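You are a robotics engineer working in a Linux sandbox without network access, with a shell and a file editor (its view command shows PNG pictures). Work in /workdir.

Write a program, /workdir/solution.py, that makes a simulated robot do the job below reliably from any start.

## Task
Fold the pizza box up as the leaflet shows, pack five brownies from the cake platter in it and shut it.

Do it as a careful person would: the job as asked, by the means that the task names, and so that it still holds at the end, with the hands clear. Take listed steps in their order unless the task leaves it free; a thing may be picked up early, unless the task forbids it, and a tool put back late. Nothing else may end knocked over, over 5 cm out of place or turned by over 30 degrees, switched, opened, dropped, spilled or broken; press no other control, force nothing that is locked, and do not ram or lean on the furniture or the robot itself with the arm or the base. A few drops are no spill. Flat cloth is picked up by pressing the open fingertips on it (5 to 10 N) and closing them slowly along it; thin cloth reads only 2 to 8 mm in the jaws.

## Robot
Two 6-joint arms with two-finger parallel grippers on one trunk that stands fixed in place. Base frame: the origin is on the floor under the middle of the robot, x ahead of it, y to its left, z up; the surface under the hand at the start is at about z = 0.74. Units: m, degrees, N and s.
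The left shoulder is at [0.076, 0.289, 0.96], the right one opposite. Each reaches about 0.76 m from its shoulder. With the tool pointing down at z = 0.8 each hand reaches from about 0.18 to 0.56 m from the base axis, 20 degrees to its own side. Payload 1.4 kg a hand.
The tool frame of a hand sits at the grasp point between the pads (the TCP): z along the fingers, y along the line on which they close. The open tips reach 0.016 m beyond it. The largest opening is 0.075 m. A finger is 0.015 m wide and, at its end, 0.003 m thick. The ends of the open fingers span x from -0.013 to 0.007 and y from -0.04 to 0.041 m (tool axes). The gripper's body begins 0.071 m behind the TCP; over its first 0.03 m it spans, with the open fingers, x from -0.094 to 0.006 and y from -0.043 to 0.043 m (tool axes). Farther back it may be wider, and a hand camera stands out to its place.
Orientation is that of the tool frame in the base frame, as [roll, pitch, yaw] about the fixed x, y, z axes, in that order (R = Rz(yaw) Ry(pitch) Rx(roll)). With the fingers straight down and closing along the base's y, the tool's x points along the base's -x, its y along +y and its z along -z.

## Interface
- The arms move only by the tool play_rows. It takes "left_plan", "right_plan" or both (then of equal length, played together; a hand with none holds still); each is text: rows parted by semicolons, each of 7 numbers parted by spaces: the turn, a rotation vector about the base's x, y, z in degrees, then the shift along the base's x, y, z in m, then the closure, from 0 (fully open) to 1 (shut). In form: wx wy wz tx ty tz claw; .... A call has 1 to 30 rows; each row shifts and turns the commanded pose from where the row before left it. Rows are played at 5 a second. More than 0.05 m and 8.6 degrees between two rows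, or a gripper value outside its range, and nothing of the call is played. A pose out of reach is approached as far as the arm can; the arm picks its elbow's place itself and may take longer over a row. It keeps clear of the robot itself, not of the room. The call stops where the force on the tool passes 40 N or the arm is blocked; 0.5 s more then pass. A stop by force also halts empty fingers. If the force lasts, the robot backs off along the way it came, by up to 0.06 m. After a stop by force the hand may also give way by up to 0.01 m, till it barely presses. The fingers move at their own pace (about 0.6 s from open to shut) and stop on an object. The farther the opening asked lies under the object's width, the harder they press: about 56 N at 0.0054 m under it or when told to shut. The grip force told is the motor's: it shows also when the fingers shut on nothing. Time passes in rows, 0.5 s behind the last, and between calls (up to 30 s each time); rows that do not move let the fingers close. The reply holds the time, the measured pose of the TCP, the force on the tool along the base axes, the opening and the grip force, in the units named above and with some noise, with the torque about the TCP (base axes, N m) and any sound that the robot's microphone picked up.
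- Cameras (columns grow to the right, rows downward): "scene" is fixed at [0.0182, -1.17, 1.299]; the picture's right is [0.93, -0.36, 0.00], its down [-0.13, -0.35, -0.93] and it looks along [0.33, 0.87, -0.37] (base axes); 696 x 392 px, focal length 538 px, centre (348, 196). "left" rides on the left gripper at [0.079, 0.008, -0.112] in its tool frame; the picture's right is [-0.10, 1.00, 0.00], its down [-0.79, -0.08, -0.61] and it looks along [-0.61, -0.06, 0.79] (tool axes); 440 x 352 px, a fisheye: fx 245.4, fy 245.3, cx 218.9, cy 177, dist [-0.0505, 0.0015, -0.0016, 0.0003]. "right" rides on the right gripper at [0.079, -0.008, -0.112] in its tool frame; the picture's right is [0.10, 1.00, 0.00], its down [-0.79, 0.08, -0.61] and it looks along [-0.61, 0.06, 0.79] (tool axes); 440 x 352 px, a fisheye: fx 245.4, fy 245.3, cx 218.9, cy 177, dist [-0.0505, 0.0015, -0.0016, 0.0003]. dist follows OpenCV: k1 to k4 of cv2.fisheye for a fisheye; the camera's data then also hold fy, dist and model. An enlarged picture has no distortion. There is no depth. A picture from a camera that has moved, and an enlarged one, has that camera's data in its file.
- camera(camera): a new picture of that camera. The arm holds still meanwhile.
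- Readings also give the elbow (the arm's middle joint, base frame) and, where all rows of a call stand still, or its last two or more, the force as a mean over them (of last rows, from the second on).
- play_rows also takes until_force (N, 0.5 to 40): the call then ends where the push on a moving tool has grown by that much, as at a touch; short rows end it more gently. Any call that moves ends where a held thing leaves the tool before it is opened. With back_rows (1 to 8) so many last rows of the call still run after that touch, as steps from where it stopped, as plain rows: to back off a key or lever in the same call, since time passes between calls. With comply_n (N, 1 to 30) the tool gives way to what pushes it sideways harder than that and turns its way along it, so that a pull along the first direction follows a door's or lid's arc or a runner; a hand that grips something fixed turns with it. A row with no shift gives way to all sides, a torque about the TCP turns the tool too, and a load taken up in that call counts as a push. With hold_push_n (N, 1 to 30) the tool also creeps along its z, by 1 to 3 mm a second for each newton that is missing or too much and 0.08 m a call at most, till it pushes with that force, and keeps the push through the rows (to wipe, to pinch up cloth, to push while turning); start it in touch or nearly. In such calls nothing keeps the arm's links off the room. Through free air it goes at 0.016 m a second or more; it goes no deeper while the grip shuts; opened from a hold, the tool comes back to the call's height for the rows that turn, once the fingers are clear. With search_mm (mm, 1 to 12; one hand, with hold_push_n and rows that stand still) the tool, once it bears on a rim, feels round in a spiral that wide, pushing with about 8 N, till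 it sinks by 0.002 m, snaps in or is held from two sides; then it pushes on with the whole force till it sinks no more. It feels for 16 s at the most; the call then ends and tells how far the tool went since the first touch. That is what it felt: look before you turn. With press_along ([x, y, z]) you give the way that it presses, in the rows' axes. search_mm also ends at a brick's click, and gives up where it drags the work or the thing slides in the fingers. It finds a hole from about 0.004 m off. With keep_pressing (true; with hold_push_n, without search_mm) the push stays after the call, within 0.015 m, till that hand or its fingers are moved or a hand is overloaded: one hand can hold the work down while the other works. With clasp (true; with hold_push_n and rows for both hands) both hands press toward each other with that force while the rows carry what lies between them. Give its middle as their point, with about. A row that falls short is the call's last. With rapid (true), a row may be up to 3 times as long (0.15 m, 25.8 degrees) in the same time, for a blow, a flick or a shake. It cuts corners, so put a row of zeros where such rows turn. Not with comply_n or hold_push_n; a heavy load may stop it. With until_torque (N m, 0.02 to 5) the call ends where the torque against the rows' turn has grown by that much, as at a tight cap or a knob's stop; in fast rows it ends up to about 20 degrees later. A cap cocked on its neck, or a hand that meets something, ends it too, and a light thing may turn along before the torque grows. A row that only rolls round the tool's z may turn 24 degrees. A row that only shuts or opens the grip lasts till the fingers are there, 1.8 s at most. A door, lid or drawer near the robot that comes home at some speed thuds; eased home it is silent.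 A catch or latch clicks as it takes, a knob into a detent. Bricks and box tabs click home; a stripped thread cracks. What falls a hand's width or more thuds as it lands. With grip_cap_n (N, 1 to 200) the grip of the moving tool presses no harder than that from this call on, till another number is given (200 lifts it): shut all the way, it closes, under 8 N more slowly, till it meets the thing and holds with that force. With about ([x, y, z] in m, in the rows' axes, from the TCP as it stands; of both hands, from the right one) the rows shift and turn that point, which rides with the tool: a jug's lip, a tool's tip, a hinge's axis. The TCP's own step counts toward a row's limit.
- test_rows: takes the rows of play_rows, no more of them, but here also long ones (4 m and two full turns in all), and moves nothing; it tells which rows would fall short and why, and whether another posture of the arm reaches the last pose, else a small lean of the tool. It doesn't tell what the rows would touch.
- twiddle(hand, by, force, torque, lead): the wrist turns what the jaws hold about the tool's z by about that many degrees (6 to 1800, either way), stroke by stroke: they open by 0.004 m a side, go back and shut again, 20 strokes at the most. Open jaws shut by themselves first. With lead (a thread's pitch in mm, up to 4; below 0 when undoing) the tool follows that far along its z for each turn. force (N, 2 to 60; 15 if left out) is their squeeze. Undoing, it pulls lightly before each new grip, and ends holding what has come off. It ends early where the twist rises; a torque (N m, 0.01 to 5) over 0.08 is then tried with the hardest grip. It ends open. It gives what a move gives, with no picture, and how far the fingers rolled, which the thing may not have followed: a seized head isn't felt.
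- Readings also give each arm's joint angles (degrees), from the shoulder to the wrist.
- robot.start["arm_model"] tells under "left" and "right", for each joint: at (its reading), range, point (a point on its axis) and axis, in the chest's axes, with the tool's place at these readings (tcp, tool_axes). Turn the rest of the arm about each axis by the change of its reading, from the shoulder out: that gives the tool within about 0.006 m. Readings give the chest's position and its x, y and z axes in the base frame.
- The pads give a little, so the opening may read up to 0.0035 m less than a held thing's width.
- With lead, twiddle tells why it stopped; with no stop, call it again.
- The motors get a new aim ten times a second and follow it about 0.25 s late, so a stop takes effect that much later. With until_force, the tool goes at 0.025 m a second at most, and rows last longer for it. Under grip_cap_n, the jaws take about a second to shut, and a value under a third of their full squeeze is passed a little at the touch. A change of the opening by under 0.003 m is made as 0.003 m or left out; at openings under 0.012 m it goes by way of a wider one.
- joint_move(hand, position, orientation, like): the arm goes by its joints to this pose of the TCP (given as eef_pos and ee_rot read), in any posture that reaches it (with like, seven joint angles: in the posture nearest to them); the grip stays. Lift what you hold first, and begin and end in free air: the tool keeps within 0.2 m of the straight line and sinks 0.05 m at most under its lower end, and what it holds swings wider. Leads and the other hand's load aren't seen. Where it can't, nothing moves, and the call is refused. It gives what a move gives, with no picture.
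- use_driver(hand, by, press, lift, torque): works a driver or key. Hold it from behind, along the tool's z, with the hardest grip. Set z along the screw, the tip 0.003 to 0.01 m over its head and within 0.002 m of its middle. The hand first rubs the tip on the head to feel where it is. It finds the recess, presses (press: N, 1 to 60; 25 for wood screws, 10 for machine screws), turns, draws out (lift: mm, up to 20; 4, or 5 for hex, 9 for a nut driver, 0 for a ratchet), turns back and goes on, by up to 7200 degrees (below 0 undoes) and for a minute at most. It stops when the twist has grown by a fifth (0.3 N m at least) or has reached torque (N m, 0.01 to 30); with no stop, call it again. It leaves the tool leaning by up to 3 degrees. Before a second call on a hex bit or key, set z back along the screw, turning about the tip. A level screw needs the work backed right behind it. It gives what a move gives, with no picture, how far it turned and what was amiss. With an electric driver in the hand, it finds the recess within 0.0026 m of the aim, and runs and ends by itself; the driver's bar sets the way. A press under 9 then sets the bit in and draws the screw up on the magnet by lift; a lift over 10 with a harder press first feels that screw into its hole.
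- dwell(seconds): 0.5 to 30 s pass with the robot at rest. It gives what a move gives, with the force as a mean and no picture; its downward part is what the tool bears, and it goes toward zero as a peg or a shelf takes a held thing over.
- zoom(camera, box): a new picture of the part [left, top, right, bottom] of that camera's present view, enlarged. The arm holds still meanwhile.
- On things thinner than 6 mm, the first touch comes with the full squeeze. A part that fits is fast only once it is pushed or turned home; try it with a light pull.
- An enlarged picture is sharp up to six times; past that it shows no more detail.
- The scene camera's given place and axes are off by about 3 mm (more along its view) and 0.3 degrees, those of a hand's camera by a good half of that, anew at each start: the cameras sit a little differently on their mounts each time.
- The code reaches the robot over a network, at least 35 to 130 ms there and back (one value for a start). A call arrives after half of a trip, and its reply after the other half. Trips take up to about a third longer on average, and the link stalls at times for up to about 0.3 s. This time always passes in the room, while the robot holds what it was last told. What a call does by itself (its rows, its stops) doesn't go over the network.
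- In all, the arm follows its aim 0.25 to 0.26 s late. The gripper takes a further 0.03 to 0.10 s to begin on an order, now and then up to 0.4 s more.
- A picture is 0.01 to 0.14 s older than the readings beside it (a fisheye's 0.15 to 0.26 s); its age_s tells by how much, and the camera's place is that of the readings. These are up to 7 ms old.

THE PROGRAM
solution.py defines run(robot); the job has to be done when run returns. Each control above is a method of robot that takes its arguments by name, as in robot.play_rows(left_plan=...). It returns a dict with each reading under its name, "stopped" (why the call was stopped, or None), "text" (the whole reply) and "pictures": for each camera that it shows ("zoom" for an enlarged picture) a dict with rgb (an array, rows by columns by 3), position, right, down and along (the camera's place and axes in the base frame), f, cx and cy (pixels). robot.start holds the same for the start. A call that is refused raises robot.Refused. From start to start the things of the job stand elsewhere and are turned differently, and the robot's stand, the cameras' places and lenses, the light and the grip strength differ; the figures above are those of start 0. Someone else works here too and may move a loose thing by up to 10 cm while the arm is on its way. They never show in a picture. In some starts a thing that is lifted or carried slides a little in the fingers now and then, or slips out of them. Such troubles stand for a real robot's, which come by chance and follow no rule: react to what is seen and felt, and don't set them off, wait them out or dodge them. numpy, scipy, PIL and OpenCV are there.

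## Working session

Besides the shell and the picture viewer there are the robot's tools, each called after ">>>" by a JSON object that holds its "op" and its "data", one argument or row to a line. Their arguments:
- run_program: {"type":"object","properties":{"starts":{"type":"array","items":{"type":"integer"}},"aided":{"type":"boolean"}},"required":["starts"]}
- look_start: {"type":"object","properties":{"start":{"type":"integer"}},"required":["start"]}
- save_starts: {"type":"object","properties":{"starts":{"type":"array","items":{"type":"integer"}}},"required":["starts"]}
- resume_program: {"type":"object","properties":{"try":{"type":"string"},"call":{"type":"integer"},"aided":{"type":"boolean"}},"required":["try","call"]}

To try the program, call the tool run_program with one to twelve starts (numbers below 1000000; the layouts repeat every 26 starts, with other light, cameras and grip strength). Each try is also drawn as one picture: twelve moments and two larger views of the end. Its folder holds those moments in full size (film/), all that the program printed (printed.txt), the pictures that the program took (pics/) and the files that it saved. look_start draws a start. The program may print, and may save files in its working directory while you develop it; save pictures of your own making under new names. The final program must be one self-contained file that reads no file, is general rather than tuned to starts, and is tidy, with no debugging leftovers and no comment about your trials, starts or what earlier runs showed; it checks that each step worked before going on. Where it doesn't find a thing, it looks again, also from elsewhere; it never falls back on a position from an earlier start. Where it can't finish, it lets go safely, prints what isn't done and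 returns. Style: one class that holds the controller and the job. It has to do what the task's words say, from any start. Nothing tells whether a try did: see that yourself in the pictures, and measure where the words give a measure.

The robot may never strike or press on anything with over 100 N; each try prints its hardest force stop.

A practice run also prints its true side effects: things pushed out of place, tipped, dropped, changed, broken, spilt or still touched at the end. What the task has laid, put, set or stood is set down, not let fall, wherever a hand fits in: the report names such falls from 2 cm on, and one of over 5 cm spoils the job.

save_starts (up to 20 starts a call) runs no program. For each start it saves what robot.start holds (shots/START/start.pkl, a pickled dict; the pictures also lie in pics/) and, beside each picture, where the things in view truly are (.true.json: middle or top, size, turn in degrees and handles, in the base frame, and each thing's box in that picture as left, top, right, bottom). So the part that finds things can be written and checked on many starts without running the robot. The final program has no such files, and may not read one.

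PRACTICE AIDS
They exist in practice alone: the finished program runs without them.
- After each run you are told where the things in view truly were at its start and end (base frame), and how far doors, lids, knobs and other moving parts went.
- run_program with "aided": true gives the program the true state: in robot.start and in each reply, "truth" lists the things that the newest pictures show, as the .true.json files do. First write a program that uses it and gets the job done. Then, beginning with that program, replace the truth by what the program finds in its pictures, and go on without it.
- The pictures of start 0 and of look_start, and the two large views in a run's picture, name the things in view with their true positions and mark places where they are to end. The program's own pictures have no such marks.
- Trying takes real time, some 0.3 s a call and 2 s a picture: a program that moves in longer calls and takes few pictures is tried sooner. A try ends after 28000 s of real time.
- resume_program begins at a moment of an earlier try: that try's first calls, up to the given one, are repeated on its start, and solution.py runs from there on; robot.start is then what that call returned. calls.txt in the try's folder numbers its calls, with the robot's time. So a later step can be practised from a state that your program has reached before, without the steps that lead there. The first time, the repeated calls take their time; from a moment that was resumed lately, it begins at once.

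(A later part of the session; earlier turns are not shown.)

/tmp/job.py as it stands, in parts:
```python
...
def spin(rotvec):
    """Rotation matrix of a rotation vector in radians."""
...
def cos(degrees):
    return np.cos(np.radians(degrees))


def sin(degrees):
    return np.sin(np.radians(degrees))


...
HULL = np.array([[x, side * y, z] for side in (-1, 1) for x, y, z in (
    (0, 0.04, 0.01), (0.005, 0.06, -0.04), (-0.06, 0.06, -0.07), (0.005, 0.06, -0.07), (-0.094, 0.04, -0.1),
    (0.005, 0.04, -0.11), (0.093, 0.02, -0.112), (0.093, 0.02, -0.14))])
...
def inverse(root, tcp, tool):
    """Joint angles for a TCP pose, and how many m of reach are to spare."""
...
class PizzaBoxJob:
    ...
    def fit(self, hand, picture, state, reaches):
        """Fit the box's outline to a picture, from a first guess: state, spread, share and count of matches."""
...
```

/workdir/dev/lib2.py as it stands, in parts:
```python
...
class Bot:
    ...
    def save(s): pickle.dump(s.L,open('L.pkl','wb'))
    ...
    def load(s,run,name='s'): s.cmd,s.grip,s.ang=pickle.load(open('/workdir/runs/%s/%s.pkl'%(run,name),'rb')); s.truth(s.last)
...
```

>>> {"op": "run_program", "data": {
  "starts": [1]
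}}

```text
start 1: the program ran to its end; ended at 61 s after 866 calls; force stops 0; side effects: none; picture: runs/032_start1/film.png
truly, at the start (base frame, m): pizza box middle [0.325, -0.022, 0.741], turned 175.0 degrees; brownie middle [0.565, 0.005, 0.757], turned -91.0 degrees; pizza box inside top [0.325, -0.024, 0.743], turned 175.0 degrees; brownie middle [0.564, 0.083, 0.757], turned -92.0 degrees; brownie middle [0.566, -0.072, 0.757], turned -88.0 degrees; brownie middle [0.566, 0.16, 0.757], turned -87.0 degrees; brownie middle [0.565, -0.15, 0.757], turned -87.0 degrees; pizza box inner wall middle [0.341, 0.162, 0.741], turned to 0.0 degrees (shut 90.0, open 0.0); pizza box wall top middle [0.338, 0.133, 0.741], turned to -0.0 degrees (shut 90.0, open 0.0); pizza box front wall middle [0.336, 0.105, 0.741], turned to -0.0 degrees (shut 90.0, open 0.0); pizza box left front ear middle [0.457, 0.094, 0.741], turned to -0.0 degrees (shut 90.0, open 0.0); pizza box right front ear middle [0.214, 0.115, 0.741], turned to -0.0 degrees (shut 90.0, open 0.0); pizza box back wall middle [0.314, -0.149, 0.741], turned to -0.0 degrees (shut 90.0, open 0.0); pizza box lid middle [0.304, -0.27, 0.741], turned to 0.0 degrees (shut 90.0, open 0.0); pizza box right back ear middle [0.193, -0.138, 0.741], turned to 0.0 degrees (shut 90.0, open 0.0); pizza box left back ear middle [0.436, -0.159, 0.741], turned to 0.0 degrees (shut 90.0, open 0.0)
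truly, at the end (base frame, m): pizza box middle [0.325, -0.022, 0.741], turned 175.0 degrees; brownie middle [0.565, 0.005, 0.757], turned -91.0 degrees; pizza box inside top [0.325, -0.024, 0.743], turned 175.0 degrees; brownie middle [0.564, 0.083, 0.757], turned -92.0 degrees; brownie middle [0.566, -0.072, 0.757], turned -88.0 degrees; brownie middle [0.566, 0.16, 0.757], turned -87.0 degrees; brownie middle [0.565, -0.15, 0.757], turned -87.0 degrees; pizza box front wall middle [0.336, 0.105, 0.741], turned to -0.0 degrees (shut 90.0, open 0.0); pizza box wall top middle [0.338, 0.133, 0.741], turned to -0.0 degrees (shut 90.0, open 0.0); pizza box inner wall middle [0.341, 0.162, 0.741], turned to 0.0 degrees (shut 90.0, open 0.0); pizza box right front ear middle [0.214, 0.115, 0.741], turned to -0.0 degrees (shut 90.0, open 0.0); pizza box right side middle [0.203, -0.012, 0.741], turned to 0.0 degrees (shut 90.0, open 0.0); pizza box left front ear middle [0.457, 0.094, 0.741], turned to -0.0 degrees (shut 90.0, open 0.0); pizza box left side middle [0.447, -0.033, 0.741], turned to 0.0 degrees (shut 90.0, open 0.0); pizza box back wall middle [0.314, -0.149, 0.741], turned to -0.0 degrees (shut 90.0, open 0.0); pizza box right back ear middle [0.193, -0.138, 0.741], turned to 0.0 degrees (shut 90.0, open 0.0)
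truly, parts that move: pizza box inner wall turns from 90 (shut) to 0 (open) degrees: 0 at the start, 0 to 0 on the way, 0 at the end; pizza box wall top turns from 90 (shut) to 0 (open) degrees: -0 at the start, -0 to -0 on the way, -0 at the end; pizza box front wall turns from 90 (shut) to 0 (open) degrees: -0 at the start, -0 to -0 on the way, -0 at the end; pizza box left front ear turns from 90 (shut) to 0 (open) degrees: -0 at the start, -0 to -0 on the way, -0 at the end; pizza box right front ear turns from 90 (shut) to 0 (open) degrees: -0 at the start, -0 to -0 on the way, -0 at the end; pizza box back wall turns from 90 (shut) to 0 (open) degrees: -0 at the start, -0 to -0 on the way, -0 at the end; pizza box lid turns from 90 (shut) to 0 (open) degrees: 0 at the start, 0 to 0 on the way, 0 at the end; pizza box right back ear turns from 90 (shut) to 0 (open) degrees: 0 at the start, 0 to 0 on the way, 0 at the end
MARK end #866 t57
```

```bash
cd /workdir; python3 - <<'E'
import pickle,re,collections
D=pickle.load(open('runs/032_start1/ko.pkl','rb'))
c=collections.Counter((d['kind'],re.sub(r'[-\d.]+(?= (m|deg))','#',d['text'])[:230]) for d in D)
for k,v in c.most_common(14): print(v,k)
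E
python3 - <<'E'
import pickle
s=pickle.load(open('/workdir/shots/1/start.pkl','rb')); print([k for k in s]); print(s['arm_model']['left'])
E
```

```text
349 ('arm', 'left hand would fall short: row 2 (row 2: the arm would meet the other arm; short by # m and # degrees; no clear posture reaches the last pose from here)')
213 ('trunk', "left hand would fall short: row 2 (row 2: the arm would meet the robot's body; short by # m and # degrees; no clear posture reaches the last pose from here)")
27 ('arm', 'every row is in reach')
11 ('arm', 'left hand would fall short: row 2 (row 2: the arm would meet the other arm; short by # m and # degrees; another posture of the arm reaches the last pose)')
3 ('arm', 'left hand would fall short: row 2 (row 2: the arm would meet the other arm; short by # m and # degrees; no clear posture reaches the last pose from here; it does with the tool turned by [-9.0, -12.0, 0.0] degrees about the base ax')
3 ('arm', 'left hand would fall short: row 2 (row 2: the arm would meet the other arm; short by # m and # degrees; no clear posture reaches the last pose from here; it does with the tool turned by [-6.0, 14.0, 0.0] degrees about the base axe')
3 ('arm', 'left hand would fall short: row 2 (row 2: the arm would meet the other arm; short by # m and # degrees; no clear posture reaches the last pose from here; it does with the tool turned by [-12.0, 9.0, 0.0] degrees about the base axe')
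3 ('arm', 'left hand would fall short: row 2 (row 2: the arm would meet the other arm; short by # m and # degrees; no clear posture reaches the last pose from here; it does with the tool turned by [-3.0, 15.0, 0.0] degrees about the base axe')
3 ('arm', 'left hand would fall short: row 2 (row 2: the arm would meet the other arm; short by # m and # degrees; no clear posture reaches the last pose from here; it does with the tool turned by [-11.0, 10.0, 0.0] degrees about the base ax')
3 ('arm', 'left hand would fall short: row 1, 2 (row 1: the arm would meet the other arm; short by # m and # degrees; no clear posture reaches the last pose from here)')
2 ('trunk', "left hand would fall short: row 2 (row 2: the arm would meet the robot's body; short by # m and # degrees; no clear posture reaches the last pose from here; it does with the tool turned by [25.0, 17.0, 0.0] degrees about the base ")
2 ('arm', 'left hand would fall short: row 2 (row 2: the arm would meet the other arm; short by # m and # degrees; no clear posture reaches the last pose from here; it does with the tool turned by [-11.0, -28.0, 0.0] degrees about the base a')
2 ('arm', 'left hand would fall short: row 2 (row 2: the arm would meet the other arm; short by # m and # degrees; no clear posture reaches the last pose from here; it does with the tool turned by [-3.0, -30.0, 0.0] degrees about the base ax')
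2 ('arm', 'left hand would fall short: row 2 (row 2: the arm would meet the other arm; short by # m and # degrees; no clear posture reaches the last pose from here; it does with the tool turned by [-28.0, -11.0, 0.0] degrees about the base a')
['stopped', 'text', 'time_s', 'left_eef_pos', 'left_ee_rot', 'left_contact_force', 'left_ft_torque', 'left_grip_width', 'left_gripper_force', 'left_joint angles', 'left_elbow', 'right_eef_pos', 'right_ee_rot', 'right_contact_force', 'right_ft_torque', 'right_grip_width', 'right_gripper_force', 'right_joint angles', 'right_elbow', 'chest position', 'chest axes', 'pictures', 'arm_model']
{'at': [20.01, 18.94, 0.0, 88.41, 72.33, 90.3, 19.96], 'range': [[-148.0, 173.0], [-88.0, 118.0], [0.0, 0.0], [2.0, 175.0], [-88.0, 88.0], [2.0, 178.0], [-118.0, 118.0]], 'point': [[0.06, 0.3, -0.0409], [0.0788, 0.2931, 0.0], [0.0788, 0.2931, 0.0], [0.1593, 0.2638, 0.2497], [0.3958, 0.1777, 0.2339], [0.4334, 0.164, 0.1602], [0.3965, 0.1776, 0.1246]], 'axis': [[0.0, 0.0, -1.0], [0.3422, 0.9396, 0.0], [0.0, 0.0, 0.0], [0.3422, 0.9396, 0.0], [0.3422, 0.9396, 0.0], [0.9396, -0.3422, 0.0057], [-0.0072, -0.003, 1.0]], 'slides': [False, False, False, False, False, False, False], 'tcp': [0.3534, 0.1781, -0.0067], 'tool_axes': [[-1.0, 0.0009, -0.0072], [0.0009, 1.0, 0.003], [0.0072, 0.003, -1.0]]}
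```

```bash
cd /workdir; cat > dev/ko.py <<'E'
import pickle,re,sys,numpy as np
sys.path.insert(0,'/tmp'); import job as J
from scipy.optimize import least_squares
D=pickle.load(open('/workdir/runs/032_start1/ko.pkl','rb'))
root={'left':np.array([0.06,0.3,0.9598]),'right':np.array([0.06,-0.3,0.9598])}
def links(h,p,R):
    q=J.inverse(root[h],p,R)[0]; sw=J.spin(q[0]*J.Z); o=sw[:,0]; sh=root[h]+0.02*o
    el=sh+J.UPPER_ARM*(np.sin(q[1])*o+np.cos(q[1])*J.Z); s=q[1]+q[2]-J.ELBOW_BEND
    wr=el+J.FOREARM*(np.sin(s)*o+np.cos(s)*J.Z); ce=p-R@J.WRIST_TO_TCP
    return np.array([el,wr,ce])
S={'arm':[],'trunk':[]}
for d in D:
    m=re.match(r"left hand would fall short: row 2 \(row 2: the arm would meet the (other arm|robot's body); short by ([\d.]+) m and ([\d.]+)",d['text'])
    if not m or float(m[3])>1: continue
    L=np.linalg.norm(d['a']-d['b']); s=float(m[2])
    if s>L-0.02: continue
    p=d['b']+s*(d['a']-d['b'])/L
    S['arm' if m[1]=='other arm' else 'trunk'].append(dict(p=p,R=d['tool'],w=d['w'],op=d['other'][0],oR=d['other'][1],ow=d['ow'],s=s,L=links('left',p,d['tool']),oL=links('right',*d['other'])))
if __name__=='__main__':
    print({k:len(v) for k,v in S.items()}); print(np.unique([round(x['s'],3) for x in S['trunk']])[:40])
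    T=S['trunk']; res=[]
    for x in T:
        hull=x['p']+J.HULL@x['R'].T
        res.append(np.maximum(hull[:,0]-J.TRUNK_FRONT,np.maximum(J.TRUNK_LOW-hull[:,2],hull[:,2]-J.TRUNK_HIGH)).min()*1e3)
    res=np.array(res); print(np.percentile(res,[0,5,25,50,75,95,100]))
E
python3 dev/ko.py
```

```text
{'arm': 589, 'trunk': 220}
[0.  0.  0.1 0.1 0.1 0.1 0.1 0.1 0.1 0.1 0.1 0.1 0.1 0.1 0.1 0.1 0.1 0.1 0.1 0.1 0.1 0.1 0.1 0.1 0.1 0.1 0.1 0.1 0.1 0.1 0.1 0.1 0.1 0.1 0.1 0.1 0.1 0.1 0.1 0.1]
[-23.  -14.6  -5.8  -0.6   4.8  20.   66.4]
```

```bash
cd /workdir; cat > /tmp/fit.py <<'E'
import sys; sys.path.insert(0,'/workdir/dev')
from ko import *
A,T=S['arm'],S['trunk']
def arr(L,k): return np.array([x[k] for x in L])
def balls(P,p,R,w,L,rl,sgn):
    # P: K x5 (x,y,z,r,k)
    c=[]; 
    for s in(-1,1):
        loc=np.stack([np.broadcast_to(P[:,0],(len(p),len(P))),s*(P[:,1]+P[:,4]*w[:,None]/2),np.broadcast_to(P[:,2],(len(p),len(P)))],-1)
        c.append(p[:,None]+np.einsum('nij,nkj->nki',R,loc))
    t=np.array([0.3,0.55,0.8,1.0])[None,:,None]
    c+= [L[:,0:1]+t*(L[:,1:2]-L[:,0:1]),L[:,2:3]]
    return np.concatenate(c,1),np.r_[P[:,3],P[:,3],[rl[0]]*3,rl[1],rl[2]]
DA={k:arr(A,k) for k in A[0]}; DT={k:arr(T,k) for k in T[0]}
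def smin(d,s): 
    m=d.min(1); return m if s==0 else m-s*np.log(np.exp(-(d-m[:,None])/s).sum(1))
def res(v,s=0):
    P=v[:-7].reshape(-1,5); rl=v[-7:-4]; fr,lo,hi,_=v[-4:]
    c,r=balls(P,DA['p'],DA['R'],DA['w'],DA['L'],rl,1); o,_=balls(P,DA['op'],DA['oR'],DA['ow'],DA['oL'],rl,-1)
    d=np.sqrt(np.maximum((c**2).sum(-1)[:,:,None]+(o**2).sum(-1)[:,None]-2*c@o.transpose(0,2,1),1e-9))-r[:,None]-r[None]
    ra=smin(d.reshape(len(d),-1),s)
    c,r=balls(P,DT['p'],DT['R'],DT['w'],DT['L'],rl,1)
    dx=c[...,0]-fr; dz=np.maximum(lo-c[...,2],c[...,2]-hi)
    d=np.hypot(np.maximum(dx,0),np.maximum(dz,0))+np.minimum(np.maximum(dx,dz),0)-r
    return ra,smin(d,s)
P0=np.array([[0,0.003,0.005,0.02,1],[-0.012,0.01,-0.03,0.03,1],[-0.03,0.01,-0.065,0.04,0.6],[-0.07,0.01,-0.1,0.045,0],[-0.02,0.01,-0.1,0.045,0],[-0.044,0,-0.15,0.045,0],[0.04,0,-0.125,0.03,0],[0.08,0,-0.125,0.035,0]])
v0=np.r_[P0.ravel(),0.045,0.05,0.045,0.155,0.81,0.865,0]
sc=np.r_[np.tile([1,1,1,1,0.03],len(P0)),[1]*7]
v=v0
for s in(0.003,0.001,0.0003):
    f=lambda v:np.r_[np.concatenate(res(v,s))*1e3,(v-v0)*sc*60]
    v=least_squares(f,v,loss='soft_l1',f_scale=2,max_nfev=30,x_scale=0.01/sc).x
    print([np.percentile(r*1e3,[0,2,10,50,90,98,100]).round(1) for r in res(v)])
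np.set_printoptions(precision=3,suppress=True); print(v[:-7].reshape(-1,5),v[-7:]); np.save('/tmp/v.npy',v)
E
time python3 /tmp/fit.py
```

```text
[array([-33.1, -20.5,  -9.8,   0.8,  11.8,  19.1,  32.7]), array([-16.5, -11.4,  -5.5,   0.4,   8.2,  16.7,  39.5])]
[array([-35.2, -21.7, -10.4,  -0.1,   9.9,  17.6,  35.4]), array([-19.6, -10.4,  -5.5,  -0. ,   7.6,  16. ,  40. ])]
[array([-35.1, -22.2, -11. ,  -0.1,  10. ,  17.4,  35.2]), array([-19.3, -11. ,  -4.6,  -0.2,   7.9,  16.6,  40.1])]
[[ 0.021 -0.049 -0.022  0.01   2.731]
 [ 0.012  0.073 -0.045  0.012 -0.029]
 [-0.099  0.066 -0.056  0.015  0.031]
 [-0.091  0.052 -0.131  0.008 -0.13 ]
 [-0.028  0.074 -0.076  0.01   0.132]
 [-0.067 -0.003 -0.184  0.047  0.094]
 [ 0.006 -0.043 -0.125  0.01   0.242]
 [ 0.109 -0.006 -0.123  0.015 -0.178]] [-0.006  0.064  0.02   0.143  0.79   0.855  0.   ]
real	0m36.896s
user	0m43.655s
sys	0m0.135s
```

```bash
cd /workdir; python3 - <<'E'
import sys; sys.path.insert(0,'/workdir/dev')
from ko import *
print(sorted(set(int(round(x['s']*1000)) for x in S['trunk']))); print(sorted(set(int(round(x['s']*1000)) for x in S['arm'])))
for x in S['trunk']:
    R=x['R']
    if R[2,2]<-0.9999: x['yaw']=np.degrees(np.arctan2(-R[1,0],-R[0,0]))
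print([(int(x['yaw']),int(x['p'][2]*1e3),int(x['w']*1e3),int(x['p'][0]*1e3)) for x in sorted([x for x in S['trunk'] if 'yaw' in x],key=lambda x:x['yaw'])])
E
```

```text
[21, 47, 50, 52, 57, 62, 64, 65, 66, 67, 70, 71, 72, 74, 75, 76, 78, 79, 80, 81, 83, 84, 85, 86, 87, 88, 89, 90, 91, 92, 93, 94, 95, 96, 97, 98, 99, 100, 101, 102, 103, 105, 108, 109, 111, 112, 114, 116, 117, 119, 120, 122, 123, 124, 125, 126, 127, 128, 129, 130, 131, 132, 133, 134, 136, 138, 139, 140, 141, 142, 144, 145, 146, 147, 148, 149, 150, 151, 152, 154, 155, 156, 157, 159, 162, 164, 165, 166, 168, 169, 170, 171, 176, 178, 182, 183, 185, 191, 196, 197, 199, 220]
[4, 6, 8, 11, 12, 14, 17, 19, 20, 22, 24, 26, 29, 30, 31, 33, 34, 35, 36, 37, 38, 39, 40, 41, 42, 43, 44, 46, 47, 49, 50, 51, 54, 55, 56, 57, 58, 59, 60, 61, 62, 63, 65, 66, 68, 69, 70, 71, 72, 73, 74, 76, 78, 79, 80, 81, 82, 83, 85, 86, 87, 88, 89, 90, 91, 92, 93, 94, 95, 96, 97, 98, 99, 100, 101, 102, 103, 104, 105, 106, 107, 108, 109, 110, 111, 112, 113, 114, 115, 116, 117, 118, 119, 120, 121, 122, 123, 124, 126, 127, 128, 129, 130, 131, 132, 133, 134, 135, 136, 137, 138, 139, 140, 141, 142, 143, 144, 145, 146, 147, 148, 149, 151, 152, 153, 154, 155, 156, 157, 158, 159, 161, 162, 163, 164, 165, 166, 167, 168, 169, 170, 171, 172, 173, 174, 175, 176, 177, 178, 179, 180, 181, 182, 183, 184, 185, 186, 187, 190, 191, 192, 194, 195, 196, 197, 199, 200, 201, 202, 203, 204, 205, 206, 208, 209, 210, 211, 212, 213, 214, 215, 217, 218, 219, 221, 222, 223, 225, 226, 228, 230, 231, 232, 234, 237, 239, 243, 247, 248]
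[(-134, 687, 75, 243), (-132, 829, 0, 230), (-132, 791, 75, 274), (-126, 740, 75, 271), (-119, 690, 0, 222), (-119, 809, 75, 252), (-116, 788, 0, 261), (-111, 819, 75, 237), (-108, 741, 0, 254), (-108, 822, 0, 231), (-104, 756, 75, 250), (-104, 675, 0, 205), (-103, 716, 0, 227), (-101, 756, 75, 245), (-95, 736, 0, 237), (-88, 765, 0, 227), (-81, 822, 0, 220), (-80, 776, 75, 228), (-80, 763, 0, 227), (-77, 782, 0, 227), (-67, 838, 0, 211), (-67, 697, 75, 204), (-64, 823, 75, 216), (-62, 684, 75, 210), (-61, 736, 0, 222), (-58, 720, 75, 218), (-54, 836, 75, 208), (-53, 765, 75, 219), (-46, 723, 75, 236), (-45, 682, 0, 237), (-41, 752, 0, 228), (-40, 805, 0, 209), (-39, 831, 75, 201), (-26, 761, 0, 199), (-6, 701, 75, 267), (-4, 825, 75, 219), (-2, 691, 0, 268), (5, 673, 0, 267), (7, 760, 0, 190), (12, 739, 75, 261), (12, 828, 0, 219), (13, 736, 75, 262), (15, 827, 0, 185), (17, 727, 0, 265), (18, 724, 75, 265), (19, 715, 0, 265), (20, 714, 0, 265), (21, 719, 0, 264), (22, 828, 0, 190), (27, 724, 0, 262), (30, 730, 0, 261), (33, 810, 75, 203), (40, 682, 75, 253), (42, 679, 75, 253), (43, 686, 75, 251), (46, 779, 75, 212), (54, 672, 0, 240), (67, 766, 75, 224), (68, 693, 75, 222), (68, 684, 75, 222)]
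```

```bash
cd /workdir; cat > /tmp/fit.py <<'E'
import sys; sys.path.insert(0,'/workdir/dev')
from ko import *
from itertools import product
A,T=S['arm'],S['trunk']
arr=lambda L,k:np.array([x[k] for x in L])
DA={k:arr(A,k) for k in A[0]}; DT={k:arr(T,k) for k in T[0]}
DA['w'][:]=0.075; DT['w'][:]=0.075
U=np.array([u for u in product((-1,0,1),repeat=3) if sum(map(abs,u))>=2],float)
def boxes(B,w):
    # B rows: x0 x1 y0 y1 z0 z1 ; first row = finger (y0,y1 added to w/2)
    c=(B[:,0::2]+B[:,1::2])/2; h=(B[:,1::2]-B[:,0::2])/2
    c=np.repeat(np.r_[c[:1],c][None],len(w),0); h=np.r_[h[:1],h]
    c[:,0,1]+=w/2; c[:,1,1]=-c[:,0,1]
    return c,h
def pts(c,h,p,R): return p[:,None]+((c[:,:,None]+h[None,:,None]*U).reshape(len(p),-1,3))@R.transpose(0,2,1)
def sdf(x,c,h,p,R):
    l=(x-p[:,None])@R; d=np.abs(l[:,:,None]-c[:,None])-h
    return (np.sqrt((np.maximum(d,0)**2).sum(-1))+np.minimum(d.max(-1),0))
def smin(d,s):
    m=d.min(1); return m if s==0 else m-s*np.log(np.exp(-(d-m[:,None])/s).sum(1))
def lk(L):
    t=np.array([0.5,0.75,1.0])[None,:,None]; return np.concatenate([L[:,0:1]+t*(L[:,1:2]-L[:,0:1]),L[:,2:3]],1)
def res(v,s=0):
    B=v[:-7].reshape(-1,6); m,r0,r1,r2,fr,lo,hi=v[-7:]; r=np.array([r0,r0,r1,r2]); n=len(A)
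    a=boxes(B,DA['w'])+(DA['p'],DA['R']); b=boxes(B,DA['ow'])+(DA['op'],DA['oR']); la,lb=lk(DA['L']),lk(DA['oL'])
    d=np.concatenate([sdf(pts(*a),*b).reshape(n,-1),sdf(pts(*b),*a).reshape(n,-1),(sdf(la,*b)-r[:,None]).reshape(n,-1),(sdf(lb,*a)-r[:,None]).reshape(n,-1),(np.linalg.norm(la[:,:,None]-lb[:,None],axis=-1)-r[:,None]-r).reshape(n,-1)],1)
    ra=smin(d,s)-m
    global W; W=d.argmin(1)
    c=pts(*boxes(B,DT['w']),DT['p'],DT['R'])
    dx=c[...,0]-fr; dz=np.maximum(lo-c[...,2],c[...,2]-hi)
    d=np.hypot(np.maximum(dx,0),np.maximum(dz,0))+np.minimum(np.maximum(dx,dz),0)
    return ra,smin(d,s)-m
B0=np.array([[-0.06,0.007,0,0.022,-0.075,0.016],[-0.094,0.006,-0.05,0.05,-0.13,-0.071],[0.02,0.1,-0.025,0.025,-0.14,-0.1],[-0.08,-0.01,-0.035,0.035,-0.2,-0.13]])
v0=np.r_[B0.ravel(),0.02,0.035,0.045,0.035,0.147,0.81,0.86]; v=v0
print([np.percentile(r*1e3,[0,2,10,50,90,98,100]).round(1) for r in res(v)])
for s in(0.001,0):
    f=lambda v:np.r_[np.concatenate(res(v,s))*1e3,(v-v0)*100]
    v=least_squares(f,v,loss='soft_l1',f_scale=2,max_nfev=14,x_scale=0.01,diff_step=1e-3).x
    print([np.percentile(r*1e3,[0,2,10,50,90,98,100]).round(1) for r in res(v)])
np.set_printoptions(precision=3,suppress=True); print(v[:-7].reshape(-1,6),v[-7:]); np.save('/tmp/v.npy',v)
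E
time python3 /tmp/fit.py
```

```text
[array([-50.4, -47.6, -42.2, -26.1,   4.2,  17.6,  38.2]), array([-34. , -30.4, -23.1,  -7.3,   5.8,  11.8,  40.4])]
[array([-8.8, -2.9, -1.8,  0. ,  5.1, 11.1, 26.6]), array([-16.8, -13.9,  -9.2,   0.1,   7.8,  14.9,  49.1])]
[array([-10.3,  -2.3,  -1.8,  -0.2,   3.6,   8.3,  19.9]), array([-12.9, -11.6,  -7.5,  -0. ,   7. ,  12.9,  45.5])]
[[-0.096  0.021  0.007  0.043 -0.094  0.006]
 [-0.132  0.015 -0.063  0.08  -0.14  -0.103]
 [ 0.015  0.117 -0.01   0.028 -0.167 -0.106]
 [-0.123 -0.014 -0.044  0.077 -0.207 -0.169]] [-0.016  0.041  0.033  0.021  0.163  0.808  0.869]
real	0m54.065s
user	0m52.276s
sys	0m3.758s
```

```bash
cd /workdir; python3 - <<'E'
s=open('/tmp/fit.py').read()
s=s[:s.index('B0=np.array')].replace("return ra,smin(d,s)-m","return ra,smin(d,s)").replace("ra=smin(d,s)-m","ra=smin(d,s)-m*0")
s+='''
B0=np.array([[-0.085,0.012,0,0.035,-0.086,0.01],[-0.12,0.01,-0.06,0.06,-0.135,-0.09],[0.02,0.108,-0.015,0.015,-0.16,-0.11],[-0.11,-0.02,-0.045,0.045,-0.2,-0.14]])
v0=np.r_[B0.ravel(),0.0,0.045,0.04,0.03,0.16,0.81,0.87]; v=v0
for s,wt in((0.001,0.2),(0,0.2),(0,0.2)):
    def f(v):
        a,t=res(v,s); return np.r_[a*1e3,t*1e3*wt,(v-v0)*50]
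    v=least_squares(f,v,loss='soft_l1',f_scale=2,max_nfev=14,x_scale=0.01,diff_step=1e-3).x
    print([np.percentile(r*1e3,[0,2,10,50,90,98,100]).round(1) for r in res(v)])
np.set_printoptions(precision=3,suppress=True); print(v[:-7].reshape(-1,6),v[-7:]); np.save('/tmp/v.npy',v)
a,t=res(v)
for i in np.argsort(t)[[0,1,2,3,4,5,-6,-5,-4,-3,-2,-1]]: print(round(t[i]*1e3),DT['p'][i],DT['R'][i][:,0],DT['R'][i][:,2])
'''
open('/tmp/fit.py','w').write(s)
E
time python3 /tmp/fit.py
```

```text
[array([-3.6, -2. , -1.4,  0.2,  4.8, 10.5, 23.7]), array([-12.9, -12.1,  -8.6,   0. ,  12.8,  20.5,  39.6])]
[array([-3.1, -1.9, -1.7, -0.3,  2.9,  8.7, 22. ]), array([-12.9, -12.6,  -9.7,  -0.8,  12.9,  22.3,  39.5])]
[array([-2.1, -1.9, -1.6, -0.4,  2.8,  8.7, 20.6]), array([-12.4, -12. ,  -9.5,  -1.1,  13.4,  21.4,  39.4])]
[[-0.104  0.017  0.026  0.03  -0.133  0.008]
 [-0.121  0.012 -0.05   0.068 -0.077 -0.156]
 [ 0.016  0.135  0.005  0.008 -0.181 -0.105]
 [-0.117 -0.011 -0.071  0.069 -0.185 -0.181]] [-0.     0.045  0.013  0.004  0.161  0.822  0.847]
-12 [0.259 0.08  0.782] [-0.21   0.978  0.   ] [ 0.658  0.141 -0.74 ]
-12 [0.269 0.177 0.692] [ 0.172  0.983 -0.061] [ 0.372 -0.122 -0.92 ]
-12 [0.274 0.185 0.735] [0.632 0.775 0.   ] [ 0.205 -0.167 -0.964]
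-12 [0.22  0.086 0.694] [0.561 0.828 0.   ] [-0.099  0.067 -0.993]
-12 [0.141 0.16  0.698] [0.173 0.966 0.191] [-0.523  0.254 -0.813]
-12 [0.261 0.065 0.731] [-0.862 -0.507  0.   ] [ 0.  0. -1.]
21 [0.209 0.149 0.806] [-0.756  0.655  0.   ] [ 0.  0. -1.]
21 [0.228 0.075 0.824] [-0.534  0.846  0.   ] [ 0.2    0.126 -0.972]
24 [0.167 0.287 0.695] [-0.447 -0.894  0.   ] [-0.613  0.307 -0.728]
26 [0.219 0.267 0.829] [-0.975 -0.223  0.   ] [ 0.  0. -1.]
36 [0.219 0.244 0.825] [-0.997  0.077  0.   ] [ 0.  0. -1.]
39 [0.34  0.027 0.698] [0.093 0.996 0.   ] [ 0.693 -0.065 -0.718]
real	1m24.000s
user	1m20.759s
sys	0m6.471s
```

```bash
cd /workdir
ls runs/*/pics/*zoom*.png | awk -F/ '{print $2}' | uniq -c; ls dev
```

```text
      6 003_start0
     27 004_start13
      3 005_start0
      8 006_start13
      1 007_start5
      1 008_start5
      1 010_start5
      2 012_start5
      1 014_start25
      1 014_start6
      1 014_start8
      1 015_start31
      1 015_start5
      1 015_start57
      1 015_start83
      2 026_start20
cal1.pkl
cal1.py
cal2.py
cal20.pkl
cal3.py
exp0.py
fake.py
flap.py
kin0.py
ko.py
leaflet.png
lib0.py
lib1.py
lib2.py
mk.sh
mont.py
pinch0.py
show.py
stitch.py
strokes.py
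top.png
vis0.py
wrap.py
```

```bash
cd /workdir; cat dev/mont.py; python3 - <<'E'
import sys,glob; sys.path.insert(0,'dev')
from mont import mont
import cv2
fs=sorted(glob.glob('runs/006_start13/pics/*zoom*.png'))[:4]+sorted(glob.glob('runs/026_start20/pics/*zoom*.png'))
ims=[cv2.resize(cv2.imread(f),(500,380))[...,::-1] for f in fs]
import numpy as np
ims=[(255*(i/255.)**0.55).astype(np.uint8) for i in ims]
cv2.imwrite('/tmp/a.png',np.vstack([np.hstack(ims[:3]),np.hstack(ims[3:6])])[...,::-1])
E
```

```text
import pickle,sys,numpy as np,cv2
from PIL import Image
def mont(ims,cols,out='/tmp/a.png',scale=1,labels=None):
    h=max(i.shape[0] for i in ims); w=max(i.shape[1] for i in ims)
    rows=(len(ims)+cols-1)//cols
    M=np.zeros((rows*h,cols*w,3),np.uint8)
    for k,i in enumerate(ims):
        i=np.ascontiguousarray(i).copy()
        if labels: cv2.putText(i,str(labels[k]),(4,16),0,0.55,(255,0,0),2)
        M[k//cols*h:k//cols*h+i.shape[0],k%cols*w:k%cols*w+i.shape[1]]=i
    if scale!=1: M=cv2.resize(M,None,fx=scale,fy=scale,interpolation=cv2.INTER_AREA if scale<1 else cv2.INTER_CUBIC)
    Image.fromarray(M).save(out)
```

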